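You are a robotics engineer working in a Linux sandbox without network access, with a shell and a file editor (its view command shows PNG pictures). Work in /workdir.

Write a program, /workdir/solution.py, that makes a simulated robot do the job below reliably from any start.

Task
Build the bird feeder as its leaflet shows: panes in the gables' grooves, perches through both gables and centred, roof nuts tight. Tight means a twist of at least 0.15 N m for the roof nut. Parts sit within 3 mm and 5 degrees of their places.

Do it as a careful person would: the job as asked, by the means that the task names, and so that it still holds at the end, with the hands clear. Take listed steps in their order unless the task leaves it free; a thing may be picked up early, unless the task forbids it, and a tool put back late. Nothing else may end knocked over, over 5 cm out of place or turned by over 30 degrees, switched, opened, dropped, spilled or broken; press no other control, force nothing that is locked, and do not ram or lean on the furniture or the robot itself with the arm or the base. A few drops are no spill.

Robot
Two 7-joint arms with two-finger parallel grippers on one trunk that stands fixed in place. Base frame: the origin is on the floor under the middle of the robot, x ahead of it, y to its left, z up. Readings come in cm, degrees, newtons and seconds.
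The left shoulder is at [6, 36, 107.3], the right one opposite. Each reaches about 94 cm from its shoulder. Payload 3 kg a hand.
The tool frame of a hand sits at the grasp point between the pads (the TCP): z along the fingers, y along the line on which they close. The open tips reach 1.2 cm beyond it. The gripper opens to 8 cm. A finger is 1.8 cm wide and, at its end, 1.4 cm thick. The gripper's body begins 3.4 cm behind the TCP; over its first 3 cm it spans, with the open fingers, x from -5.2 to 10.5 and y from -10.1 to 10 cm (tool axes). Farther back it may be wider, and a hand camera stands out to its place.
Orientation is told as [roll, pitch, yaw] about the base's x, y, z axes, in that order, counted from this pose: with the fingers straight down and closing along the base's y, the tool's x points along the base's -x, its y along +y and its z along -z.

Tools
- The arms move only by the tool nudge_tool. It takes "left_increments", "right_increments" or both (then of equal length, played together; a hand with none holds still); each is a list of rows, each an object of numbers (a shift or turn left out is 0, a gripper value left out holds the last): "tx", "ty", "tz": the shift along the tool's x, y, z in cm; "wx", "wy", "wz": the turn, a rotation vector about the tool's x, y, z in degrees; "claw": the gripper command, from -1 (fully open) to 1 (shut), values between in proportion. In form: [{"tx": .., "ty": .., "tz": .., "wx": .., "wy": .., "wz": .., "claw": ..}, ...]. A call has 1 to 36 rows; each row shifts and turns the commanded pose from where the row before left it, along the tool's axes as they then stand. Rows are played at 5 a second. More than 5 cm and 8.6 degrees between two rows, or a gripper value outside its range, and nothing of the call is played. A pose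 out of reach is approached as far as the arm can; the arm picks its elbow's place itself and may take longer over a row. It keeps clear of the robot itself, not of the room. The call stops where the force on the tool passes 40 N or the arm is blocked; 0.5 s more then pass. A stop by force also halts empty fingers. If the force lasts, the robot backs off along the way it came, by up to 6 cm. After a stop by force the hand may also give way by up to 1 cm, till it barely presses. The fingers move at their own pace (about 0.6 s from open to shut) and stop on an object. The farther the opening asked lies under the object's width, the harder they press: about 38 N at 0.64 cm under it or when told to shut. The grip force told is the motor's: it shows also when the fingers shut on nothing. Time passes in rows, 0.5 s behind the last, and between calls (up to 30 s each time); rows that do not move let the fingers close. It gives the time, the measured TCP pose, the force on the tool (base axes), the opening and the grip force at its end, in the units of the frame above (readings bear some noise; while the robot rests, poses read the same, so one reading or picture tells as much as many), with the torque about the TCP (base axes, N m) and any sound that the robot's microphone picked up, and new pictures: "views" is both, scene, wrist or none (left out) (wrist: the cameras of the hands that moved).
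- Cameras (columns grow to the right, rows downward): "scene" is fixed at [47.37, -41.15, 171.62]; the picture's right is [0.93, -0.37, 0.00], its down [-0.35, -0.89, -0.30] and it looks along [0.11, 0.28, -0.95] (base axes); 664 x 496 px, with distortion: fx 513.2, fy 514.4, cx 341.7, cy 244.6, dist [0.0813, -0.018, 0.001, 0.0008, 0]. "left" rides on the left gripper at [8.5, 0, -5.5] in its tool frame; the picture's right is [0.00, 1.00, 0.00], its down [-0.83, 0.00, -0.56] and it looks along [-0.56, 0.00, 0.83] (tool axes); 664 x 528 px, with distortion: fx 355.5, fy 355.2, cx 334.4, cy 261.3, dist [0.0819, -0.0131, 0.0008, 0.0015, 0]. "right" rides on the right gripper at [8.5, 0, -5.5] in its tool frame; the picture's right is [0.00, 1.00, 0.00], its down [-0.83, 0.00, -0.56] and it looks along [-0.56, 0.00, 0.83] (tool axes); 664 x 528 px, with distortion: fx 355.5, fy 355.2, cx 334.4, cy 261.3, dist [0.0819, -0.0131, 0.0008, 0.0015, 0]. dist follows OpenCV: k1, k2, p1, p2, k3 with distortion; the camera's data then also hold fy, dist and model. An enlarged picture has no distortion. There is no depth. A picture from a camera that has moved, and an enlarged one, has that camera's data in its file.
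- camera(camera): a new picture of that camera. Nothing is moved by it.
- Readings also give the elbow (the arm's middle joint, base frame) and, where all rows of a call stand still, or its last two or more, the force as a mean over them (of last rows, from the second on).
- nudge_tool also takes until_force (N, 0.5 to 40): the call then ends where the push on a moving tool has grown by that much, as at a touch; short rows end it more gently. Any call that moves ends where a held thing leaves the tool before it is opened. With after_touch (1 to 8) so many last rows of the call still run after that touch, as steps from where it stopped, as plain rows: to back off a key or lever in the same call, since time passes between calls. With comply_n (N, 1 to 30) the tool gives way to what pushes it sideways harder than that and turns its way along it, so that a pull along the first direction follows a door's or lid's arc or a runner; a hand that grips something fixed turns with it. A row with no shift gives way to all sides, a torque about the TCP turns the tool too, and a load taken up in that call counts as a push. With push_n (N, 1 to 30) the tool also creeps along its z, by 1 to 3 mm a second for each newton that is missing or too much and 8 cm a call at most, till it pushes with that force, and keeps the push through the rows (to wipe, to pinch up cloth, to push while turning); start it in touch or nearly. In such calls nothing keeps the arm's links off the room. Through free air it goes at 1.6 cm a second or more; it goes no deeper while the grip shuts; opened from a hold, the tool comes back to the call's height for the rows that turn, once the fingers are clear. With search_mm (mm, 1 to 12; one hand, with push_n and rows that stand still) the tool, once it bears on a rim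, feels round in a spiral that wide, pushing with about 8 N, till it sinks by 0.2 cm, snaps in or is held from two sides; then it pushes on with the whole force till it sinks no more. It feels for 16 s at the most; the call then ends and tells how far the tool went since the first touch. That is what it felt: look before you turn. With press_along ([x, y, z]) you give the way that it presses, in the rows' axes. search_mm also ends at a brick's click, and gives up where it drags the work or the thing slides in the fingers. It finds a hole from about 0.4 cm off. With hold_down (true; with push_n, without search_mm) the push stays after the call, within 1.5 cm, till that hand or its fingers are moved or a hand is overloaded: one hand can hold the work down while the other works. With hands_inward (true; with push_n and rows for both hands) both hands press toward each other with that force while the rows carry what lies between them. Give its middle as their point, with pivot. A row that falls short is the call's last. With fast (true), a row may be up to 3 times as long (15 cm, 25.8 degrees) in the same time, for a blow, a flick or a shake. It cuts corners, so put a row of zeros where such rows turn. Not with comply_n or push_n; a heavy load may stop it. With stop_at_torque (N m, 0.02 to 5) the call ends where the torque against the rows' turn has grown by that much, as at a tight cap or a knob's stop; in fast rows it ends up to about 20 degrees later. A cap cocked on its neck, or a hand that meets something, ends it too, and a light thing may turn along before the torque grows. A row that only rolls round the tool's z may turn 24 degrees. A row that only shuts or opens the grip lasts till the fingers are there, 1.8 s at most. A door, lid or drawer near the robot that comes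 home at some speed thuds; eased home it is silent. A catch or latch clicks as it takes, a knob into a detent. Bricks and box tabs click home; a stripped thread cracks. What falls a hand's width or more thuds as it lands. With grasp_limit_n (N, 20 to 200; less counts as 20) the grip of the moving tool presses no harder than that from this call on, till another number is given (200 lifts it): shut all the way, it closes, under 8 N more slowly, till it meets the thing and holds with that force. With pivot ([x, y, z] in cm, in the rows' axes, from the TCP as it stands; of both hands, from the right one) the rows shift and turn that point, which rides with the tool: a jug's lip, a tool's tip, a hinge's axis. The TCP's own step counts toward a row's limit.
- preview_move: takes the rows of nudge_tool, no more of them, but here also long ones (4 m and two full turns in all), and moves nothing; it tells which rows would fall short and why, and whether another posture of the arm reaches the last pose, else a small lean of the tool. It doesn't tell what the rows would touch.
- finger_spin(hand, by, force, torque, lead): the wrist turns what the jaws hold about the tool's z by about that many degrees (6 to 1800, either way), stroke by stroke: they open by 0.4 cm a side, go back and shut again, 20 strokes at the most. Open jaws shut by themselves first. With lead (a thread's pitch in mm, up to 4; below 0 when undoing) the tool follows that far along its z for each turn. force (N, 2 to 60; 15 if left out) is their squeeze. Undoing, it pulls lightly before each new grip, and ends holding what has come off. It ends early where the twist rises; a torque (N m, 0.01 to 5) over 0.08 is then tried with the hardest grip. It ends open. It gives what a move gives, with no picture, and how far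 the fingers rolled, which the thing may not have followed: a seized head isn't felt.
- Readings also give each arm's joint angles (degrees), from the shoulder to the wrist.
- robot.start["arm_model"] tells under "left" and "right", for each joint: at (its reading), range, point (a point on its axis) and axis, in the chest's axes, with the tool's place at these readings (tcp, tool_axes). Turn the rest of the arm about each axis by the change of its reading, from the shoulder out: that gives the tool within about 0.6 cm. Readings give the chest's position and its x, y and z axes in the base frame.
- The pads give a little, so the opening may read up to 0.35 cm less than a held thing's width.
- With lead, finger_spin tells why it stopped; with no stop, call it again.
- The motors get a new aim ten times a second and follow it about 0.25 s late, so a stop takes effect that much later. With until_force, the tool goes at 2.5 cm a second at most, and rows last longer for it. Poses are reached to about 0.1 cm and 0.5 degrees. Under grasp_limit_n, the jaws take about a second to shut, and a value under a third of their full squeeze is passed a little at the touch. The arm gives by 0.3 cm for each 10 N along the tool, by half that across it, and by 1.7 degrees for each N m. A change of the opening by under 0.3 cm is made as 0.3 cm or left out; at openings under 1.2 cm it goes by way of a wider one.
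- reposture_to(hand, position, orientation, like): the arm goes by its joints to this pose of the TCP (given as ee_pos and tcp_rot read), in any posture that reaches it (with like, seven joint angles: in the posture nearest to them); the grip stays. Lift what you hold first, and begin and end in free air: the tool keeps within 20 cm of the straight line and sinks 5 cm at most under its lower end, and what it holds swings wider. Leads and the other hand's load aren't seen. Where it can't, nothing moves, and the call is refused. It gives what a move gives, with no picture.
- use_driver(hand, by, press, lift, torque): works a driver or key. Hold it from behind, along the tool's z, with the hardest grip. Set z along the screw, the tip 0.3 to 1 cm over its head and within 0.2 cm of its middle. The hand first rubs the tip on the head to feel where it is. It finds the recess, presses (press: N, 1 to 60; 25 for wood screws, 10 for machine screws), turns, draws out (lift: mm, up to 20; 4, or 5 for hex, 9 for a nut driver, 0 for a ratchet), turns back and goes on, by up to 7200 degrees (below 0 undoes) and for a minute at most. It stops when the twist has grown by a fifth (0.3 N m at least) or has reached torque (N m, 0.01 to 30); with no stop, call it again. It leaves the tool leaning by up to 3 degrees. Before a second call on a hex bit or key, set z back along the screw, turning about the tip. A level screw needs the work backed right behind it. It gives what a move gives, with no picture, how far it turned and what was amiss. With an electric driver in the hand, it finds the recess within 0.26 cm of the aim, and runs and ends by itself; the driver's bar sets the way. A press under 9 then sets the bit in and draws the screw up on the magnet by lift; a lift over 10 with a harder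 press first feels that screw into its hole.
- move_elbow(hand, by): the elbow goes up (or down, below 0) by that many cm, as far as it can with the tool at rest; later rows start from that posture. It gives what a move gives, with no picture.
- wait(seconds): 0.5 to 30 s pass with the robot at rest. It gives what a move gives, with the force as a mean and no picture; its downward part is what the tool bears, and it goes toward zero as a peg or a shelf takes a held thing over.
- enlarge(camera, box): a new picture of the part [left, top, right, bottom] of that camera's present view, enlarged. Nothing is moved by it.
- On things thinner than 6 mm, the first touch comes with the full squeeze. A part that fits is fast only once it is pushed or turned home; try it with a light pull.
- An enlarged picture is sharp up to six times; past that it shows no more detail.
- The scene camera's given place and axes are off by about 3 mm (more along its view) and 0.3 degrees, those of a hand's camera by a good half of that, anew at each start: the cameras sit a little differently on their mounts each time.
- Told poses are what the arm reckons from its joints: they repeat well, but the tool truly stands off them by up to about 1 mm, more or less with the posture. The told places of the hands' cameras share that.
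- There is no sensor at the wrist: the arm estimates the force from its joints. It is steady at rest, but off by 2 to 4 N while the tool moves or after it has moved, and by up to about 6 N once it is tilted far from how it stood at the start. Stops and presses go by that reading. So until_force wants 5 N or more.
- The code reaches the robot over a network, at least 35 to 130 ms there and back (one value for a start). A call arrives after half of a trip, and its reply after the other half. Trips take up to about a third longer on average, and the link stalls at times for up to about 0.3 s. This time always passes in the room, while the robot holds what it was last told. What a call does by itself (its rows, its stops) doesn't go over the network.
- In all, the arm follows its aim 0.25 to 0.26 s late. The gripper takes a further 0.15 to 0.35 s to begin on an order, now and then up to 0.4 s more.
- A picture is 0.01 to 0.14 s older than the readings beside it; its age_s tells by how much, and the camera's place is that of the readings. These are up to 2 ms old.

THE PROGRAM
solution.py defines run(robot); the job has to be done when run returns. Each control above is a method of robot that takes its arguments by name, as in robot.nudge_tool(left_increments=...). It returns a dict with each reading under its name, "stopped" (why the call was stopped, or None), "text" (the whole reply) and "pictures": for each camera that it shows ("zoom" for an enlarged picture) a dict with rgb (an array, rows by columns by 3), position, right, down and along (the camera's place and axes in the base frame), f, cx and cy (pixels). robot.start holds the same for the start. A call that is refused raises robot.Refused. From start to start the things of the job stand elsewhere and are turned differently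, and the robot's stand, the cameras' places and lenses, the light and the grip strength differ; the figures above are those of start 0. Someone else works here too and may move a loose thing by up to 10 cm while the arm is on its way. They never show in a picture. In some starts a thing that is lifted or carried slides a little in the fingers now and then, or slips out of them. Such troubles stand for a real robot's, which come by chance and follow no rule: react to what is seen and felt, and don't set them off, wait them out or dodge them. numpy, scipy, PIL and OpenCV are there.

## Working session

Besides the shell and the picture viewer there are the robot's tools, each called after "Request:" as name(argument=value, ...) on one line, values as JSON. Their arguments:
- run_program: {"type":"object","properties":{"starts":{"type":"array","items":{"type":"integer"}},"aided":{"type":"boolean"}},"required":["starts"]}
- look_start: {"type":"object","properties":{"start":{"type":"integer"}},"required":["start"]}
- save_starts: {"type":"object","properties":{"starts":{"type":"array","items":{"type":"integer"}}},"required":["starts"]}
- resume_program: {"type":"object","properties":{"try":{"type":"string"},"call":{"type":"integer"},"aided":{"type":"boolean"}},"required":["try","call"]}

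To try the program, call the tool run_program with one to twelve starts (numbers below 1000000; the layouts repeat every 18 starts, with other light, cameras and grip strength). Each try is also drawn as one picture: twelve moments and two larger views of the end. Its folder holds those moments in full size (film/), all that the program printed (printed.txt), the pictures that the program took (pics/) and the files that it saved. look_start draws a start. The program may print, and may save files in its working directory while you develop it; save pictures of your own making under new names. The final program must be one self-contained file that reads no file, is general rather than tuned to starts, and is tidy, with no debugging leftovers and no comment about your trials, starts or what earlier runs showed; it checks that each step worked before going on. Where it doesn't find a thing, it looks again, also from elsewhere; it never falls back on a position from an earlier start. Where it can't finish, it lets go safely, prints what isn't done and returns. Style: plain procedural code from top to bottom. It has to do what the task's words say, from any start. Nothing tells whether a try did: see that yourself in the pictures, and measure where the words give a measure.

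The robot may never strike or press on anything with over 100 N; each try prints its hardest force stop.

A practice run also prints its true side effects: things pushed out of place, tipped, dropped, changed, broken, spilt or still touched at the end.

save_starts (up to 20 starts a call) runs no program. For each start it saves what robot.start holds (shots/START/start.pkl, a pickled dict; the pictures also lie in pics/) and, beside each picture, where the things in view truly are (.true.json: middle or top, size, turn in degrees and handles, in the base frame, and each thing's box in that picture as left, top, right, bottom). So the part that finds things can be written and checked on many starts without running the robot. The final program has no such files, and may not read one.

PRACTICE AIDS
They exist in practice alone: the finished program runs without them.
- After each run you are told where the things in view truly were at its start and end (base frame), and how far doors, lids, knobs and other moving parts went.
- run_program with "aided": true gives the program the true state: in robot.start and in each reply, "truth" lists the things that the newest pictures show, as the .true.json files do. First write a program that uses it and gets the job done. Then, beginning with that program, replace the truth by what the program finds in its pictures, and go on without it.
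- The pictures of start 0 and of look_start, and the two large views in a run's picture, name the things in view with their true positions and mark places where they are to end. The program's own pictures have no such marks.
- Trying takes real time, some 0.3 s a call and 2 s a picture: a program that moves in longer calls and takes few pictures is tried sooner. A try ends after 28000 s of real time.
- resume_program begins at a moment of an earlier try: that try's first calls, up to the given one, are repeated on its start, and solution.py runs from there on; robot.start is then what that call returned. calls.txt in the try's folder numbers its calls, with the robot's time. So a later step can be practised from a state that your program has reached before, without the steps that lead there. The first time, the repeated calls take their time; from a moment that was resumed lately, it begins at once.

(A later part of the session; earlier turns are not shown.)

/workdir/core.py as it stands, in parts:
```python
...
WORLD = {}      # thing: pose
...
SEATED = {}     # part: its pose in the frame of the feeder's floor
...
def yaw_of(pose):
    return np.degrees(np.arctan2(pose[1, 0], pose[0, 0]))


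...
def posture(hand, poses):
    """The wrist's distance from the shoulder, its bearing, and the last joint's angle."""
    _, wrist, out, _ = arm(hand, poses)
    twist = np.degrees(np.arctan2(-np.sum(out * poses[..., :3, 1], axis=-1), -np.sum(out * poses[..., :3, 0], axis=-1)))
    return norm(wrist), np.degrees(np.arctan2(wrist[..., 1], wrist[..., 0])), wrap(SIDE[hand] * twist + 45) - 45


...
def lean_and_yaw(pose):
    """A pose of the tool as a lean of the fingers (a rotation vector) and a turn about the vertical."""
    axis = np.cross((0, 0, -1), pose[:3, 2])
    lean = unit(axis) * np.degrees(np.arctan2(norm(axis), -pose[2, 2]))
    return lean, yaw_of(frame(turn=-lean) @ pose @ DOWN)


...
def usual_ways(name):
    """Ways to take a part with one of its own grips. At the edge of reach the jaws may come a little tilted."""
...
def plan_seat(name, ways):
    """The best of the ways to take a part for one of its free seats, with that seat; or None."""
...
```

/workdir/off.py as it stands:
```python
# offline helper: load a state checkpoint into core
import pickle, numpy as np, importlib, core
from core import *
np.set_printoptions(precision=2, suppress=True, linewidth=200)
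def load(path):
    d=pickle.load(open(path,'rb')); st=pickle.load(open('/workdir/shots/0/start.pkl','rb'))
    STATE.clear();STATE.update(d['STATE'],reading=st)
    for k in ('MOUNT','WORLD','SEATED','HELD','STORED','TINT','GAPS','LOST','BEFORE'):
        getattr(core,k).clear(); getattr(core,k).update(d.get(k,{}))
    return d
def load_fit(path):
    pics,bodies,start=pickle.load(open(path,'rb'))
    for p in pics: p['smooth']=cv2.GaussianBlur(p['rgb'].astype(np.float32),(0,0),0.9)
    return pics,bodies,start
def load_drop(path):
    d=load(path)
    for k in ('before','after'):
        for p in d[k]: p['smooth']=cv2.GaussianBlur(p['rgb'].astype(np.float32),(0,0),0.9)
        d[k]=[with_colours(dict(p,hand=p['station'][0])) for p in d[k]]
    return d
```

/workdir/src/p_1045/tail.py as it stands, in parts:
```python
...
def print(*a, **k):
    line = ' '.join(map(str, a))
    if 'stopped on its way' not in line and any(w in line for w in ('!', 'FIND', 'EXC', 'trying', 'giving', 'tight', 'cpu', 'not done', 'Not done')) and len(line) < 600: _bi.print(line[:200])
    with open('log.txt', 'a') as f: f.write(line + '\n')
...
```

Request:
run_program(starts=[105,106,107,108,109,110])

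```text
start 105: the program ran to its end; ended at 1810 s after 801 calls; force stops 0; side effects: none; picture: runs/050_start105/film.png
truly, at the start (base frame, cm): feeder floor middle [73.7, -12.8, 82.3], turned 165.0 degrees; gable middle [71.3, 10.5, 80.6], turned 4.0 degrees; seed fence middle [52.7, 9.2, 76.2], turned -86.0 degrees; window pane middle [61.3, 9.8, 78.1], turned -86.0 degrees; perch middle [51.9, -30.0, 75.6], turned -91.0 degrees; gable middle [77.3, 10.9, 80.6], turned 4.0 degrees; seed fence middle [56.8, 9.5, 76.2], turned -86.0 degrees; window pane middle [65.9, 10.1, 78.1], turned -86.0 degrees; perch middle [56.1, -30.1, 75.6], turned -91.0 degrees; seed ramp middle [62.8, -30.8, 75.0], turned -87.0 degrees; roof middle [75.6, -33.7, 76.6], turned -85.0 degrees; hanger bar middle [52.9, -5.0, 76.0], turned -78.0 degrees; roof nut middle [63.6, -1.4, 74.9], turned -150.0 degrees; roof nut middle [58.4, -0.7, 74.9], turned 166.0 degrees; dowel rest middle [54.0, -30.0, 74.8], turned -91.0 degrees; apricot jam jar middle [58.5, -53.0, 77.3], turned -86.0 degrees
truly, at the end (base frame, cm): feeder floor middle [57.9, -9.2, 82.3], turned 143.0 degrees; gable middle [63.4, -13.2, 80.8], turned -37.0 degrees; seed fence middle [55.2, -12.9, 76.4], turned 143.0 degrees; window pane middle [56.4, -11.2, 81.9], turned 143.0 degrees; perch middle [61.8, -4.1, 77.7], turned -37.0 degrees; gable middle [52.5, -5.1, 80.8], turned 143.0 degrees; seed fence middle [60.7, -5.5, 76.4], turned 143.0 degrees; window pane middle [59.5, -7.2, 81.9], turned 143.0 degrees; perch middle [54.1, -14.3, 77.7], turned 143.0 degrees; seed ramp middle [58.0, -9.2, 77.0], turned -37.0 degrees; roof middle [57.9, -9.2, 86.1], turned -36.0 degrees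; hanger bar middle [57.9, -9.2, 90.8], turned -36.0 degrees; roof nut middle [54.4, -6.5, 90.5], turned 152.0 degrees; roof nut middle [61.4, -11.8, 90.5], turned 20.0 degrees; apricot jam jar middle [58.5, -53.0, 77.3], turned -86.0 degrees; strawberry jam jar middle [58.5, -61.7, 77.3], turned -96.0 degrees
[333s c114]   ! stopped in row 5 (right hand): the arm was blocked (hand on so  ([63.91, -1.33, 76.15], 3.78, '-')
[1368s c578]   tight .------.-----D16 43.9
[1608s c719]   tight .------D13 43.9
[1671s c759]   tight T-T-T-D4 43.9
the perch is 2 mm and 0 degrees off its place; trying again
cpu 307 end [1810s c801]

start 106: the program ran to its end; ended at 1879 s after 549 calls; force stops 0; side effects: none; picture: runs/050_start106/film.png
truly, at the start (base frame, cm): feeder floor middle [84.1, -20.6, 82.3], turned -113.0 degrees; gable middle [80.9, 2.2, 80.6], turned -9.0 degrees; seed fence middle [62.4, 5.1, 76.2], turned -99.0 degrees; window pane middle [71.0, 3.7, 78.1], turned -99.0 degrees; perch middle [62.1, -47.2, 75.6], turned -85.0 degrees; gable middle [86.8, 1.3, 80.6], turned -9.0 degrees; seed fence middle [66.6, 4.4, 76.2], turned -99.0 degrees; window pane middle [75.5, 3.0, 78.1], turned -99.0 degrees; perch middle [66.3, -46.8, 75.6], turned -85.0 degrees; seed ramp middle [73.5, -44.1, 75.0], turned -68.0 degrees; roof middle [86.9, -42.1, 76.6], turned -90.0 degrees; hanger bar middle [63.0, -22.9, 76.0], turned -112.0 degrees; roof nut middle [72.5, -21.8, 74.9], turned -14.0 degrees; roof nut middle [71.8, -30.0, 74.9], turned -81.0 degrees; dowel rest middle [64.2, -47.0, 74.8], turned -85.0 degrees; board rack middle [74.6, 3.2, 75.5], turned -99.0 degrees
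truly, at the end (base frame, cm): feeder floor middle [68.0, -11.9, 82.3], turned 180.0 degrees; gable middle [74.8, -11.9, 80.8], turned 0.0 degrees; seed fence middle [68.0, -7.3, 76.4], turned 180.0 degrees; window pane middle [74.4, 2.3, 78.1], turned -92.0 degrees; perch middle [62.1, -47.2, 75.6], turned -85.0 degrees; gable middle [61.2, -11.8, 80.8], turned 180.0 degrees; seed fence middle [68.0, -16.5, 76.4], turned 180.0 degrees; window pane middle [78.9, 1.7, 78.1], turned -92.0 degrees; perch middle [66.3, -46.8, 75.6], turned -85.0 degrees; seed ramp middle [68.1, -11.9, 77.0], turned 0.0 degrees; roof middle [86.9, -42.1, 76.6], turned -90.0 degrees; hanger bar middle [64.0, -27.8, 76.0], turned -90.0 degrees; roof nut middle [78.1, -28.1, 74.9], turned -24.0 degrees; roof nut middle [71.8, -30.0, 74.9], turned -81.0 degrees; dowel rest middle [64.2, -47.0, 74.8], turned -85.0 degrees; apricot jam jar middle [68.5, -63.0, 77.3], turned -86.0 degrees
[463s c176] ! dragged False gable 2 [0. 0. 0.]
the pane is not where it was; trying again
[595s c222] FIND pane 1 [70.01  2.05] -> None
[666s c240] FIND pane 1 [70.01  2.05] -> None
[766s c265] FIND pane 1 [70.01  2.05] -> None
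the pane is not to be found; trying again
[869s c290] FIND pane 1 [70.01  2.05] -> None
[940s c308] FIND pane 1 [70.01  2.05] -> None
[1038s c333] FIND pane 1 [70.01  2.05] -> None
the pane is not to be found; trying again
[1091s c345] FIND pane 1 [70.01  2.05] -> None
[1157s c363] FIND pane 1 [70.01  2.05] -> None
[1234s c381] FIND pane 1 [70.01  2.05] -> None
the pane is not to be found; trying again
[1337s c406] FIND pane 1 [70.01  2.05] -> None
[1408s c425] FIND pane 1 [70.01  2.05] -> None
[1513s c452] FIND pane 1 [70.01  2.05] -> None
the pane is not to be found; trying again
[1626s c480] FIND pane 1 [70.01  2.05] -> None
[1700s c498] FIND pane 1 [70.01  2.05] -> None
[1802s c523] FIND pane 1 [70.01  2.05] -> (array([ 99.6 , -49.63]), -90)
[1802s c523] ! dragged False pane 1 [0. 0. 0.]
the pane cannot be taken from where it lies; trying again
[1823s c527] ! dragged False pane 1 [0. 0. 0.]
the pane cannot be taken from where it lies; trying again
[1832s c531] ! dragged False pane 1 [0. 0. 0.]
the pane cannot be taken from where it lies; trying again
[1841s c535] ! dragged False pane 1 [0. 0. 0.]
the pane cannot be taken from where it lies; trying again
[1850s c539] ! dragged False pane 1 [0. 0. 0.]
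the pane cannot be taken from where it lies; trying again
[1858s c543] ! dragged False pane 1 [0. 0. 0.]
the pane cannot be taken from where it lies; trying again
[1867s c547] ! dragged False pane 1 [0. 0. 0.]
Not done: pane 1, pane 2, perch 1, perch 2, roof, bar, nut 1, nut 2, nut 1, perch 1, perch 2
cpu 648 end [1879s c549]

start 107: the program ran to its end; ended at 1783 s after 775 calls; force stops 0; side effects: none; picture: runs/050_start107/film.png
truly, at the start (base frame, cm): feeder floor middle [72.4, -19.8, 82.3], turned -1.0 degrees; gable middle [77.6, 7.9, 80.6], turned 2.0 degrees; seed fence middle [58.9, 7.1, 76.2], turned -88.0 degrees; window pane middle [67.6, 7.5, 78.1], turned -88.0 degrees; perch middle [56.8, -39.5, 75.6], turned -83.0 degrees; gable middle [83.6, 8.1, 80.6], turned 2.0 degrees; seed fence middle [63.1, 7.3, 76.2], turned -88.0 degrees; window pane middle [72.2, 7.6, 78.1], turned -88.0 degrees; perch middle [61.0, -39.0, 75.6], turned -83.0 degrees; seed ramp middle [67.7, -36.6, 75.0], turned -91.0 degrees; roof middle [81.1, -38.0, 76.6], turned -90.0 degrees; hanger bar middle [68.9, -5.3, 76.0], turned 15.0 degrees; roof nut middle [86.9, -24.0, 74.9], turned -179.0 degrees; roof nut middle [54.3, 5.7, 74.9], turned 1.0 degrees; dowel rest middle [58.9, -39.2, 74.8], turned -83.0 degrees; board rack middle [71.3, 7.6, 75.5], turned -88.0 degrees
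truly, at the end (base frame, cm): feeder floor middle [63.3, -9.3, 82.3], turned -26.0 degrees; gable middle [69.3, -12.3, 80.8], turned -27.0 degrees; seed fence middle [65.3, -5.1, 76.4], turned 154.0 degrees; window pane middle [62.1, -11.6, 81.9], turned 154.0 degrees; perch middle [60.5, -15.1, 77.7], turned -27.0 degrees; gable middle [57.2, -6.2, 80.8], turned 154.0 degrees; seed fence middle [61.2, -13.4, 76.4], turned 154.0 degrees; window pane middle [64.4, -6.9, 81.9], turned 154.0 degrees; perch middle [66.2, -3.5, 77.7], turned -26.0 degrees; seed ramp middle [63.3, -9.3, 77.0], turned -26.0 degrees; roof middle [63.3, -9.3, 86.1], turned -26.0 degrees; hanger bar middle [63.3, -9.3, 90.8], turned -26.0 degrees; roof nut middle [59.3, -7.3, 90.5], turned 124.0 degrees; roof nut middle [67.2, -11.2, 90.5], turned -136.0 degrees; apricot jam jar middle [63.5, -58.0, 77.3], turned -86.0 degrees; strawberry jam jar middle [63.5, -66.7, 77.3], turned -96.0 degrees
[1400s c572]   tight .-----D9 39.7
[1635s c714]   tight .------D5 39.7
[1704s c753]   tight T-T-T-D8 39.7
cpu 292 end [1783s c775]

start 108: the program ran to its end; ended at 1777 s after 789 calls; force stops 0; side effects: none; picture: runs/050_start108/film.png
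truly, at the start (base frame, cm): feeder floor middle [70.9, -15.2, 82.3], turned -81.0 degrees; gable middle [71.0, 6.6, 80.6], turned -10.0 degrees; seed fence middle [52.5, 9.7, 76.2], turned -100.0 degrees; window pane middle [61.1, 8.2, 78.1], turned -100.0 degrees; perch middle [54.4, -39.7, 75.6], turned -90.0 degrees; gable middle [76.9, 5.6, 80.6], turned -10.0 degrees; seed fence middle [56.7, 9.0, 76.2], turned -100.0 degrees; window pane middle [65.6, 7.5, 78.1], turned -100.0 degrees; perch middle [58.6, -39.7, 75.6], turned -90.0 degrees; seed ramp middle [64.4, -38.2, 75.0], turned -80.0 degrees; roof middle [76.4, -40.2, 76.6], turned -91.0 degrees; hanger bar middle [60.9, -18.6, 76.0], turned -85.0 degrees; roof nut middle [51.1, -21.2, 74.9], turned 27.0 degrees; roof nut middle [56.5, -25.8, 74.9], turned 74.0 degrees; board rack middle [64.7, 7.6, 75.5], turned -100.0 degrees; dowel rest middle [56.5, -39.7, 74.8], turned -90.0 degrees
truly, at the end (base frame, cm): feeder floor middle [58.3, -12.7, 82.3], turned -18.0 degrees; gable middle [64.8, -14.8, 80.8], turned -18.0 degrees; seed fence middle [56.9, -17.1, 76.4], turned 162.0 degrees; window pane middle [57.5, -15.2, 81.9], turned 162.0 degrees; perch middle [56.3, -18.8, 77.7], turned -18.0 degrees; gable middle [51.8, -10.7, 80.8], turned 162.0 degrees; seed fence middle [59.7, -8.3, 76.4], turned 162.0 degrees; window pane middle [59.2, -10.3, 81.9], turned 162.0 degrees; perch middle [60.3, -6.7, 77.7], turned -18.0 degrees; seed ramp middle [58.3, -12.8, 77.0], turned -18.0 degrees; roof middle [58.3, -12.7, 86.1], turned -18.0 degrees; hanger bar middle [58.3, -12.8, 90.8], turned 162.0 degrees; roof nut middle [54.1, -11.4, 90.5], turned -45.0 degrees; roof nut middle [62.5, -14.1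, 90.5], turned -18.0 degrees; apricot jam jar middle [58.5, -58.0, 77.3], turned -86.0 degrees; strawberry jam jar middle [58.5, -66.7, 77.3], turned -96.0 degrees
[1347s c567]   tight .------D6 40.8
[1581s c709]   tight .------D5 41.1
[1645s c747]   tight T-T-T-D5 41.1
the perch is 2 mm and 0 degrees off its place; trying again
cpu 283 end [1777s c789]

start 109: the program ran to its end; ended at 1882 s after 864 calls; force stops 0; side effects: none; picture: runs/050_start109/film.png
truly, at the start (base frame, cm): feeder floor middle [68.6, -11.9, 82.3], turned 175.0 degrees; gable middle [72.0, 7.4, 80.6], turned -13.0 degrees; seed fence middle [53.7, 11.6, 76.2], turned -103.0 degrees; window pane middle [62.2, 9.7, 78.1], turned -103.0 degrees; perch middle [54.4, -39.1, 75.6], turned -92.0 degrees; gable middle [77.8, 6.1, 80.6], turned -13.0 degrees; seed fence middle [57.8, 10.7, 76.2], turned -103.0 degrees; window pane middle [66.7, 8.6, 78.1], turned -103.0 degrees; perch middle [58.6, -39.3, 75.6], turned -92.0 degrees; seed ramp middle [63.9, -35.1, 75.0], turned -90.0 degrees; roof middle [75.4, -36.7, 76.6], turned -87.0 degrees; hanger bar middle [53.7, -11.2, 76.0], turned -109.0 degrees; roof nut middle [76.7, -21.2, 74.9], turned 7.0 degrees; roof nut middle [49.9, -39.2, 74.9], turned -13.0 degrees; dowel rest middle [56.5, -39.2, 74.8], turned -92.0 degrees; board rack middle [65.8, 8.8, 75.5], turned -103.0 degrees
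truly, at the end (base frame, cm): feeder floor middle [58.1, -13.7, 82.3], turned 158.0 degrees; gable middle [64.4, -16.1, 80.8], turned -22.0 degrees; seed fence middle [56.4, -18.0, 76.4], turned 158.0 degrees; window pane middle [57.1, -16.1, 81.9], turned 159.0 degrees; perch middle [60.4, -7.7, 77.7], turned -21.0 degrees; gable middle [51.8, -11.2, 80.8], turned 158.0 degrees; seed fence middle [59.8, -9.4, 76.4], turned 159.0 degrees; window pane middle [59.0, -11.3, 81.9], turned 159.0 degrees; perch middle [55.9, -19.7, 77.7], turned -21.0 degrees; seed ramp middle [58.1, -13.8, 77.0], turned -22.0 degrees; roof middle [58.1, -13.7, 86.1], turned -21.0 degrees; hanger bar middle [58.1, -13.7, 90.8], turned -21.0 degrees; roof nut middle [62.2, -15.3, 90.5], turned -105.0 degrees; roof nut middle [54.0, -12.1, 90.5], turned -20.0 degrees; apricot jam jar middle [58.5, -58.0, 77.3], turned -86.0 degrees; strawberry jam jar middle [58.5, -66.7, 77.3], turned -96.0 degrees
[633s c241]   ! stopped in row 5 (left hand): the held thing left the tool; th  ([66.71, 8.48, 93.1], 0.0, 'pane 2')
[677s c255] FIND pane 2 [66.72  8.53] -> (array([66.13,  7.88]), 90)
[1520s c662]   tight T-.------T-T-T- 37.8
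[1747s c803]   tight .-----D10 37.8
[1808s c841]   tight T-T-T-D8 37.8
cpu 344 end [1882s c864]

start 110: the program ran to its end; ended at 1907 s after 861 calls; force stops 0; side effects: none; picture: runs/050_start110/film.png
truly, at the start (base frame, cm): feeder floor middle [73.6, -9.1, 82.3], turned -98.0 degrees; gable middle [74.3, 10.6, 80.6], turned -14.0 degrees; seed fence middle [56.1, 15.1, 76.2], turned -104.0 degrees; window pane middle [64.6, 13.0, 78.1], turned -104.0 degrees; perch middle [52.8, -33.7, 75.6], turned -78.0 degrees; gable middle [80.1, 9.1, 80.6], turned -14.0 degrees; seed fence middle [60.2, 14.1, 76.2], turned -104.0 degrees; window pane middle [69.0, 11.9, 78.1], turned -104.0 degrees; perch middle [56.9, -32.8, 75.6], turned -78.0 degrees; seed ramp middle [63.4, -29.8, 75.0], turned 94.0 degrees; roof middle [76.2, -35.4, 76.6], turned -86.0 degrees; hanger bar middle [56.4, -14.4, 76.0], turned -20.0 degrees; roof nut middle [58.2, -4.0, 74.9], turned 22.0 degrees; roof nut middle [50.5, -3.4, 74.9], turned 54.0 degrees; dowel rest middle [54.8, -33.2, 74.8], turned -78.0 degrees; board rack middle [68.1, 12.1, 75.5], turned -104.0 degrees
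truly, at the end (base frame, cm): feeder floor middle [58.0, -11.9, 82.3], turned 172.0 degrees; gable middle [64.8, -12.8, 80.8], turned -8.0 degrees; seed fence middle [57.4, -16.5, 76.4], turned 172.0 degrees; window pane middle [57.7, -14.4, 81.9], turned 172.0 degrees; perch middle [58.9, -5.6, 77.7], turned -8.0 degrees; gable middle [51.3, -11.0, 80.8], turned 172.0 degrees; seed fence middle [58.7, -7.4, 76.4], turned 172.0 degrees; window pane middle [58.4, -9.3, 81.9], turned 172.0 degrees; perch middle [57.2, -18.2, 77.7], turned -8.0 degrees; seed ramp middle [58.1, -12.0, 77.0], turned 172.0 degrees; roof middle [58.1, -11.9, 86.1], turned -7.0 degrees; hanger bar middle [58.1, -11.9, 90.8], turned -7.0 degrees; roof nut middle [53.7, -11.3, 90.5], turned 132.0 degrees; roof nut middle [62.4, -12.5, 90.5], turned -74.0 degrees; apricot jam jar middle [58.5, -53.0, 77.3], turned -86.0 degrees; strawberry jam jar middle [58.5, -61.7, 77.3], turned -96.0 degrees
[706s c267]   ! stopped in row 7 (left hand): the held thing left the tool; th  ([69.06, 11.88, 83.89], 0.0, 'pane 2')
the pane is not in the hand; trying again
[781s c289] FIND pane 2 [69.08 11.92] -> (array([69.07, 11.9 ]), 76)
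[1524s c644]   tight .------T-T-T-T- 21.8
[1769s c792]   tight .------.-D4 21.8
[1837s c838]   tight T-T-T-T- 21.8
cpu 324 end [1907s c861]
```

```bash
cd /workdir; grep -n "== gable 1" -A62 runs/050_start106/log.txt | cut -c1-230; tail -3 runs/050_start106/log.txt | cut -c1-1200
```

```text
71:[385s c144] == gable 1
72-[394s c146]   elbow left [ 70.  25. -56.  84.  24.  93.  13.] [25. 16.  1. 85.  5. 90. 25.]
73-[399s c149] take gable 1 right cost 7.0 grip [-3.9  0.   9.2] lean/yaw [30. -5.  0.] 81.0 stretch/q7 [ 68.7 -82.8]
74-[412s c152]   fit22 gable 1 q0.95 d[-0.16  0.07 -0.02] [-0.    0.02 -0.15] sway 0.00/0.00
75-[425s c159]   took gable 1 gap 1.16 29.9
76-[434s c163]   fit23 gable 1 q0.93 d[-0.03  0.02 -0.05] [-0.08  0.08  0.22] | floor q0.95 d[-0.03  0.1   0.02] [ 0.07  0.08 -0.04] sway 0.01/0.05 0.10/0.18
77-[444s c167]   slid: left 0.01 F [-0.5, -2.7, 2.7] off [ 0.03 -0.02  0.03] q [-14.  50.  31.  91.  10.  40. -91.] pred -108
78-[451s c172]   fit24 floor q0.90 d[ 0.02 -0.   -0.03] [-0.02 -0.02 -0.05] sway 0.05/0.09 0.06/0.10
79-[451s c172]   fit25 gable 1 q0.91 d[0.03 0.01 0.01] [ 0.02  0.01 -0.12] | floor q0.94 d[-0.01 -0.   -0.  ] [-0.   -0.    0.15] sway 0.04/0.14 0.09/0.14
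80-[451s c172]   seat gable 1 [ 0.02 -0.    0.01] [ 0.03  0.01 -0.27]
81-[451s c172] == gable 2
82-[463s c176]   other ways gable 2 11 0.8s
83-[463s c176] ! dragged False gable 2 [0. 0. 0.]
84-[463s c176] take gable 2 left cost 27.1 grip [4.16 0.   9.58] lean/yaw [-18. -22.  -0.] 84.0 stretch/q7 [70.3 92.7]
85-[476s c179]   fit26 gable 2 q0.94 d[-0.19  0.17 -0.03] [ 0.02 -0.04  0.  ] sway 0.01/0.01
86-[486s c184]   took gable 2 gap 1.16 29.8
87-[501s c189]   fit27 gable 2 q0.87 d[ 0.   -0.01  0.21] [ 0.11 -1.93  0.11] | floor q0.95 d[ 0.07  0.02 -0.01] [ 0.07  0.06 -0.31] sway 0.00/0.03 0.14/0.14
88-[501s c189]   fit28 gable 2 q0.86 d[ 0.01 -0.02  0.21] [ 0.13 -2.    0.13] | floor q0.95 d[ 0.06  0.02 -0.01] [ 0.07  0.06 -0.32] sway 0.01/0.03 0.14/0.14
89-[507s c193]   fit29 gable 2 q0.88 d[0.03 0.01 0.03] [ 0.08 -0.17  0.04] | floor q0.93 d[-0.   -0.02 -0.  ] [0.03 0.03 0.01] sway 0.01/0.02 0.09/0.12
90-[507s c193]   fit30 gable 2 q0.89 d[0.03 0.02 0.03] [ 0.1  -0.23  0.04] | floor q0.93 d[ 0.   -0.02 -0.  ] [0.03 0.03 0.01] sway 0.01/0.02 0.09/0.12
91-[518s c197]   slid: left 0.03 F [-1.8, 2.1, 3.2] off [0.01 0.04 0.02] q [ 48.  70.  -4.  37.  -8.  85. -42.] pred -42
92-[525s c202]   fit31 floor q0.89 d[-0.01  0.12 -0.02] [-0.01 -0.01 -0.1 ] sway 0.04/0.09 0.04/0.08
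93-[525s c202]   fit32 gable 2 q0.76 d[ 0.03 -0.    0.02] [-0.07 -0.18  0.07] | floor q0.88 d[-0.01  0.01 -0.  ] [-0.   -0.   -0.08] sway 0.05/0.11 0.06/0.05
94-[525s c202]   seat gable 2 [0.05 0.01 0.02] [-0.08 -0.18  0.15]
95-[525s c202] == pane 1
96-[538s c206] take pane 1 left cost 1.1 grip [0.  0.  6.4] lean/yaw [0. 0. 0.] -92.0 stretch/q7 [ 63.9 -64.4]
97-[550s c209]   fit33 pane 1 q0.26 d[0.36 0.42 0.  ] [-0.   -0.    0.29] sway 0.00/0.00
98-the pane is not where it was; trying again
99-[559s c214]   cand pane 1 [(0.62, array([ 95.5, -43. ])), (0.64, array([ 95.5, -45. ])), (0.85, array([95.5,  7. ])), (0.84, array([95.5,  9.5]))]
100-[559s c214]   best034 pane 1 share 0.00 [70.01  1.19 78.14] z [ 0.04 -0.01  1.  ] y [-1.    0.02  0.04] low 0.55 others [0.   0.   0.   0.   0.38 0.   0.   0.38 0.41 0.39 0.37 0.37 0.37]
101-[595s c222]   best035 pane 1 share 0.31 [98.72  6.67 76.18] z [-0.84  0.   -0.54] y [-0.54  0.01  0.84] low 0.13 others [0.31 0.23 0.18]
102-[595s c222]   best036 pane 1 share 0.31 [98.77  6.72 76.12] z [-0.85  0.   -0.53] y [-0.53 -0.01  0.85] low 0.08 others [0.31 0.25 0.24]
103-[595s c222] FIND pane 1 [70.01  2.05] -> None
104-[608s c224]   cand pane 1 [(0.54, array([94.5, -2. ])), (0.64, array([95.5, -3. ])), (0.53, array([93.5, -5. ])), (0.54, array([95.5, -5.5]))]
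105-[608s c224]   best037 pane 1 share 0.69 [96.32  0.48 82.23] z [ 0.09 -0.99 -0.08] y [-0.94 -0.11  0.32] low 1.68 others [0.62 0.63 0.45 0.   0.   0.   0.   0.   0.   0.   0.36 0.3  0.22]
106-[635s c232]   best038 pane 1 share 0.27 [99.02  1.72 81.36] z [ 0.04 -1.   -0.06] y [-0.76 -0.07  0.64] low 2.02 others [0.25 0.25 0.17]
107-[635s c232]   best039 pane 1 share 0.27 [98.9   1.72 81.46] z [-0.03  1.    0.06] y [ 0.78  0.06 -0.63] low 2.06 others [0.27 0.27 0.25]
108-[666s c240]   best040 pane 1 share 0.32 [97.45 -5.4  77.78] z [-0.52 -0.01 -0.85] y [ 0.85  0.08 -0.52] low 0.48 others [0.24 0.23 0.15]
109-[666s c240]   best041 pane 1 share 0.44 [97.41 -5.26 77.5 ] z [ 0.52 -0.02  0.85] y [ 0.85  0.03 -0.52] low 0.24 others [0.32 0.28 0.29]
110-[666s c240] FIND pane 1 [70.01  2.05] -> None
111-[687s c245]   cand pane 1 [(0.72, array([95. , 15.5])), (0.69, array([95.5, -1. ])), (0.54, array([ 95.5, -43.5])), (0.49, array([ 95.5, -46.5]))]
112-[687s c245]   best042 pane 1 share 0.56 [98.48  1.26 80.51] z [ 0.35 -0.92 -0.19] y [-0.81 -0.4   0.44] low -0.03 others [0.54 0.52 0.45 0.   0.   0.   0.46 0.   0.   0.   0.   0.39 0.34]
113-[717s c253]   best043 pane 1 share 0.27 [98.62  1.36 80.8 ] z [ 0.27 -0.95 -0.16] y [-0.82 -0.32  0.48] low 0.48 others [0.29 0.29 0.29]
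114-[717s c253]   best044 pane 1 share 0.29 [98.62  1.38 80.88] z [ 0.23 -0.96 -0.14] y [ 0.83  0.27 -0.48] low 0.62 others [0.28 0.28 0.27]
115-[742s c259]   best045 pane 1 share 0.36 [ 98.7  -44.14  81.56] z [ 0.29 -0.94 -0.17] y [-0.81 -0.34  0.47] low 1.18 others [0.25 0.25 0.23]
116-[742s c259]   best046 pane 1 share 0.39 [ 98.73 -44.11  81.55] z [ 0.27 -0.95 -0.16] y [-0.82 -0.31  0.48] low 1.21 others [0.38 0.32 0.32]
117-[766s c265]   best047 pane 1 share 0.42 [ 97.46 -49.62  77.47] z [-0.52 -0.04 -0.86] y [-0.86  0.07  0.51] low -0.04 others [0.39 0.3  0.28]
118-[766s c265]   best048 pane 1 share 0.48 [ 97.45 -49.64  77.3 ] z [0.47 0.01 0.88] y [-0.88  0.03  0.47] low -0.03 others [0.46 0.43 0.41]
119-[766s c265] FIND pane 1 [70.01  2.05] -> None
120-the pane is not to be found; trying again
121-[784s c269]   cand pane 1 [(0.76, array([ 95.5, -45. ])), (0.53, array([ 95.5, -43. ])), (0.53, array([91.,  4.])), (0.75, array([95.5,  0.5]))]
122-[784s c269]   best049 pane 1 share 0.00 [70.04  1.19 78.06] z [ 0.08 -0.01  1.  ] y [-1.    0.    0.08] low 0.51 others [0.42 0.   0.   0.43 0.43 0.   0.   0.   0.   0.4  0.38 0.34 0.36]
123-[816s c276]   best050 pane 1 share 0.42 [ 97.96 -48.5   77.62] z [-0.83 -0.03 -0.55] y [ 0.55 -0.2  -0.81] low 0.34 others [0.35 0.31 0.26]
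124-[816s c276]   best051 pane 1 share 0.42 [ 97.96 -48.5   77.64] z [-0.84 -0.03 -0.54] y [ 0.53 -0.2  -0.82] low 0.42 others [0.42 0.41 0.36]
125-[839s c282]   best052 pane 1 share 0.33 [ 98.   -40.06  77.8 ] z [-0.88  0.03 -0.48] y [ 0.46  0.31 -0.83] low 0.09 others [0.31 0.3  0.25]
126-[839s c282]   best053 pane 1 share 0.35 [ 97.9  -39.99  77.97] z [-0.88  0.03 -0.47] y [-0.45 -0.33  0.83] low 0.19 others [0.34 0.28 0.27]
127-[869s c290]   best054 pane 1 share 0.30 [99.15  2.54 79.77] z [-0.01 -1.    0.01] y [ 0.87 -0.01 -0.49] low -0.09 others [0.31 0.26 0.25]
128-[869s c290]   best055 pane 1 share 0.31 [99.19  2.5  79.77] z [-0.01 -1.    0.  ] y [ 0.87 -0.01 -0.5 ] low -0.02 others [0.31 0.3  0.29]
129-[869s c290] FIND pane 1 [70.01  2.05] -> None
130-[883s c292]   cand pane 1 [(0.55, array([95.5, -2. ])), (0.54, array([94., -2.])), (0.57, array([92.5, -3.5]))]
131-[883s c292]   best056 pane 1 share 0.72 [97.32  1.67 81.32] z [0.04 1.   0.01] y [ 0.92 -0.03 -0.39] low 1.17 others [0.68 0.66 0.   0.   0.43 0.   0.41 0.   0.   0.   0.   0.26]
132-[909s c300]   best057 pane 1 share 0.28 [99.56  2.37 79.97] z [ 0.02 -1.   -0.05] y [ 0.78  0.05 -0.62] low 0.57 others [0.28 0.24 0.21]
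133-[909s c300]   best058 pane 1 share 0.29 [99.49  2.39 80.03] z [ 0.02 -1.   -0.05] y [ 0.78  0.05 -0.62] low 0.62 others [0.28 0.26 0.26]
Not done: pane 1, pane 2, perch 1, perch 2, roof, bar, nut 1, nut 2, nut 1, perch 1, perch 2
shares {'rack': [0.73, 0.72, 0.75, 0.69, 0.76, 0.93, 0.93, 0.91, 0.91, 0.9, 0.52, 0.59, 0.6, 0.58, 0.57, 0.59, 0.57, 0.62, 0.6, 0.59, 0.6, 0.62], 'rest': [0.8, 0.8, 0.8, 0.8, 0.79, 0.79, 0.79, 0.79, 0.8, 0.8, 0.8, 0.79, 0.8, 0.79, 0.79, 0.79, 0.8, 0.8, 0.78, 0.78, 0.79], 'floor': [0.85, 0.84, 0.85, 0.84, 0.76, 0.92, 0.91, 0.93, 0.93, 0.92, 0.9, 0.89, 0.89, 0.9, 0.91, 0.9, 0.89, 0.9, 0.88, 0.9, 0.88, 0.9], 'roof': [0.98, 0.98, 0.98, 0.98, 0.98, 0.98, 0.98, 0.97, 0.98, 0.98, 0.98, 0.98, 0.97, 0.98, 0.97, 0.98, 0.97, 0.97, 0.98, 0.98, 0.98, 0.98], 'ramp': [0.95, 0.95, 0.95, 0.68, 0.96, 0.94], 'bar': [0.65, 0.41, 0.64, 0.67, 0.81, 0.85, 0.83, 0.86, 0.86, 0.87, 0.81, 0.85, 0.79, 0.78, 0.79, 0.86, 0.83, 0.84, 0.82, 0.84, 0.79, 0.81], 'nut': [0.93, 0.95, 0.97, 0.92, 0.96, 0.95, 0.94, 0.95, 0.97, 0.95, 0.96, 0.95, 0.95, 0.96, 0.96, 0.96, 0.97, 0.93, 0.95, 0.96, 0.95, 0.95, 0.97, 0.96, 0.96, 0.98, 0.97, 0.96, 0.96, 0.95, 0.97, 0.96, 0.95, 0.91, 0.91, 0.95, 0.95, 0.95, 0.96], 'pane': [0.4, 0.27, 0.39, 0.38, 0.41, 0.28, 0.2, 0.33, 0.38, 0.31, 0.44, 0.45, 0.38, 0.42, 0.32, 0.34, 0.42, 0.31, 0.25, 0.34, 0.53, 0.39, 0.35, 0.42, 0.3, 0.17, 0.36, 0.34, 0.3, 0.3, 0.35, 0.37, 0.51, 0.45, 0.28, 0.42,
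cpu 648 end [1879s c549]
```

View /workdir/runs/050_start106/film.png

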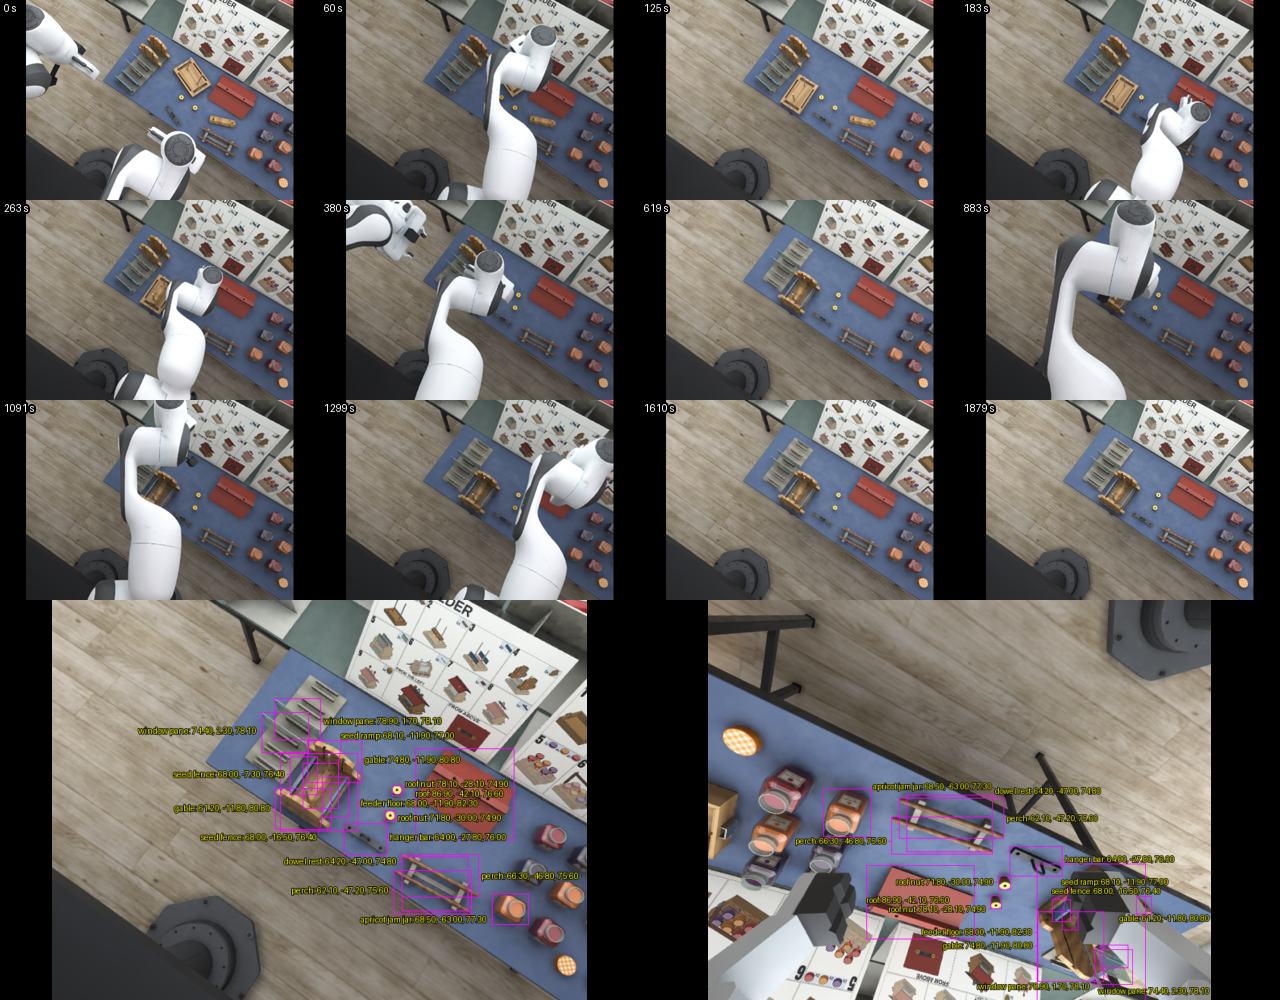

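```bash
cd /workdir; cat > t31.py <<'EOF'
from off import *
import glob
for run in sorted(glob.glob('runs/*_start*/state_gable2.pkl')):
    n=int(run.split('start')[1].split('/')[0])
    if n%18 not in (16,) : continue
    try: load(run)
    except Exception as e: print(run,e); continue
    g=[x for x in ('gable 1','gable 2') if x not in SEATED]
    name=g[0]; w=usual_ways(name); c=plan_seat(name,w)
    print(run, WORLD[name][:3,3], round(yaw_of(WORLD[name])), 'site',WORLD['floor'][:2,3], 'seated', [SEATED[x][0,3] for x in SEATED if 'gable' in x], len(w), c and (c['hand'],round(c['cost'],1)))
    for x in w[:6]: print('    ',x['hand'],round(x['cost'],1),x['grip'][:3,3],*map(np.round,lean_and_yaw(WORLD[name]@x['take'])),np.round(posture(x['hand'],WORLD[name]@x['take']),1))
EOF
python t31.py; grep -H "take gable" runs/0[2-5]*/log.txt | awk '{c=$0; sub(/.*cost /,"",c); if (c+0>9) print}' | cut -c1-190; python - <<'EOF'
import pickle
for i in range(18):
    st=pickle.load(open(f'/workdir/shots/{i}/start.pkl','rb')); print(st['chest position'],end=' ')
EOF
```

```text
runs/023_start52/state_gable2.pkl [86.89  1.2  74.67] 81 site [ 68.02 -12.07] seated [np.float64(6.8)] 2 ('right', np.float64(29.0))
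     right 27.5 [-3.9  0.   9.2] [ 39. -10.   0.] 83.0 [ 71.3  18.  -91.2]
     right 28.5 [-3.9  0.   9.2] [ 39. -10.   0.] -97.0 [71.3 18.  88.8]
runs/030_start88/state_gable2.pkl [86.85  1.14 74.68] 81 site [ 68.02 -12.07] seated [np.float64(6.8)] 2 ('right', np.float64(29.2))
     right 27.8 [-3.9  0.   9.2] [ 39. -10.   0.] 83.0 [ 71.2  18.  -91.4]
     right 28.8 [-3.9  0.   9.2] [ 39. -10.   0.] -97.0 [71.2 18.  88.6]
runs/035_start88/state_gable2.pkl [86.83  1.18 74.66] 81 site [ 68.04 -12.08] seated [np.float64(6.8)] 2 ('right', np.float64(29.0))
     right 27.6 [-3.9  0.   9.2] [ 39. -10.   0.] 83.0 [ 71.2  18.  -91.4]
     right 28.6 [-3.9  0.   9.2] [ 39. -10.   0.] -97.0 [71.2 18.  88.6]
runs/036_start88/state_gable2.pkl [86.82  1.19 74.66] 81 site [ 68.02 -12.13] seated [np.float64(6.8)] 6 ('right', np.float64(28.7))
     right 27.3 [-3.9  0.   9.2] [ 39. -10.   0.] 83.0 [ 71.2  18.  -91.4]
     right 28.2 [-3.9  0.   9.2] [ 29. -11.   0.] 83.0 [ 70.9  19.8 -82.2]
     right 28.3 [-3.9  0.   9.2] [ 39. -10.   0.] -97.0 [71.2 18.  88.6]
     right 29.2 [-3.9  0.   9.2] [ 29. -11.   0.] -97.0 [70.9 19.8 97.8]
     right 30.7 [-3.9  0.   9.2] [ 39. -12.   0.] 84.0 [ 70.5  18.8 -95.7]
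     right 31.7 [-3.9  0.   9.2] [ 39. -12.   0.] -96.0 [70.5 18.8 84.3]
runs/037_start88/state_gable2.pkl [86.82  1.19 74.66] 81 site [ 68.02 -12.13] seated [np.float64(6.8)] 6 ('right', np.float64(28.7))
     right 27.3 [-3.9  0.   9.2] [ 39. -10.   0.] 83.0 [ 71.2  18.  -91.4]
     right 28.2 [-3.9  0.   9.2] [ 29. -11.   0.] 83.0 [ 70.9  19.8 -82.2]
     right 28.3 [-3.9  0.   9.2] [ 39. -10.   0.] -97.0 [71.2 18.  88.6]
     right 29.2 [-3.9  0.   9.2] [ 29. -11.   0.] -97.0 [70.9 19.8 97.8]
     right 30.7 [-3.9  0.   9.2] [ 39. -12.   0.] 84.0 [ 70.5  18.8 -95.7]
     right 31.7 [-3.9  0.   9.2] [ 39. -12.   0.] -96.0 [70.5 18.8 84.3]
runs/038_start88/state_gable2.pkl [86.82  1.19 74.66] 81 site [ 68.02 -12.13] seated [np.float64(6.8)] 6 ('right', np.float64(28.7))
     right 27.3 [-3.9  0.   9.2] [ 39. -10.   0.] 83.0 [ 71.2  18.  -91.4]
     right 28.2 [-3.9  0.   9.2] [ 29. -11.   0.] 83.0 [ 70.9  19.8 -82.2]
     right 28.3 [-3.9  0.   9.2] [ 39. -10.   0.] -97.0 [71.2 18.  88.6]
     right 29.2 [-3.9  0.   9.2] [ 29. -11.   0.] -97.0 [70.9 19.8 97.8]
     right 30.7 [-3.9  0.   9.2] [ 39. -12.   0.] 84.0 [ 70.5  18.8 -95.7]
     right 31.7 [-3.9  0.   9.2] [ 39. -12.   0.] -96.0 [70.5 18.8 84.3]
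runs/050_start106/state_gable2.pkl [86.88  1.23 74.67] 81 site [ 67.94 -11.81] seated [np.float64(6.8)] 2 ('right', np.float64(29.5))
     right 28.1 [-3.9  0.   9.2] [ 39. -10.   0.] 83.0 [ 71.3  18.  -91.1]
     right 29.1 [-3.9  0.   9.2] [ 39. -10.   0.] -97.0 [71.3 18.  88.9]
runs/023_start47/log.txt:[483s c180] take gable 2 right cost 12.6 grip [-3.9  0.   9.2] lean/yaw [30.  1.  0.] -88.0 stretch/q7 [70.7 89.1]
runs/023_start53/log.txt:[464s c173] take gable 2 left cost 9.7 grip [3.9 0.  9.2] lean/yaw [-20.  -1.  -0.] 92.0 stretch/q7 [70.5 95.3]
runs/024_start58/log.txt:[520s c200] take gable 2 left cost 18.7 grip [3.9 0.  9.2] lean/yaw [-10.  -4.  -0.] 86.0 stretch/q7 [70.7 97.4]
runs/024_start65/log.txt:[508s c193] take gable 2 right cost 12.7 grip [-3.9  0.   9.2] lean/yaw [30.  1.  0.] -88.0 stretch/q7 [70.7 89.1]
runs/024_start71/log.txt:[489s c188] take gable 2 left cost 10.0 grip [3.9 0.  9.2] lean/yaw [-20.  -1.  -0.] 92.0 stretch/q7 [70.6 95.3]
runs/030_start88/log.txt:[541s c197] take gable 2 right cost 28.7 grip [-3.9  0.   9.2] lean/yaw [ 39. -10.   0.] -97.0 stretch/q7 [71.2 88.7]
runs/033_start72/log.txt:[950s c337] take gable 2 right cost 15.2 grip [-3.9  0.   9.2] lean/yaw [-5.  1.  0.] 174.0 stretch/q7 [  53.2 -134.7]
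runs/035_start88/log.txt:[850s c291] take gable 2 right cost 28.7 grip [-3.9  0.   9.2] lean/yaw [ 39. -10.   0.] -97.0 stretch/q7 [71.3 88.9]
runs/040_start94/log.txt:[744s c271] take gable 2 left cost 19.8 grip [3.9 0.  9.2] lean/yaw [-10.  -4.  -0.] 86.0 stretch/q7 [71.  97.6]
runs/047_start101/log.txt:[968s c332] take gable 2 right cost 13.4 grip [-3.9  0.   9.2] lean/yaw [30.  1.  0.] -88.0 stretch/q7 [70.8 89.2]
runs/050_start106/log.txt:[463s c176] take gable 2 left cost 27.1 grip [4.16 0.   9.58] lean/yaw [-18. -22.  -0.] 84.0 stretch/q7 [70.3 92.7]
runs/050_start107/log.txt:[514s c187] take gable 2 left cost 10.0 grip [3.9 0.  9.2] lean/yaw [-20.  -1.  -0.] 92.0 stretch/q7 [70.5 95.3]
[-0.01, -0.02, 107.29] [0.01, -0.0, 107.29] [0.01, -0.0, 107.3] [0.0, -0.02, 107.27] [0.0, 0.02, 107.29] [0.0, 0.01, 107.31] [-0.0, -0.02, 107.3] [-0.01, -0.01, 107.32] [-0.01, 0.0, 107.3] [-0.0, 0.0, 107.31] [0.01, -0.0, 107.3] [0.0, 0.01, 107.29] [-0.0, 0.0, 107.3] [-0.0, 0.01, 107.3] [0.01, -0.0, 107.27] [-0.01, -0.02, 107.29] [0.0, -0.0, 107.3] [0.01, -0.01, 107.3] 
```

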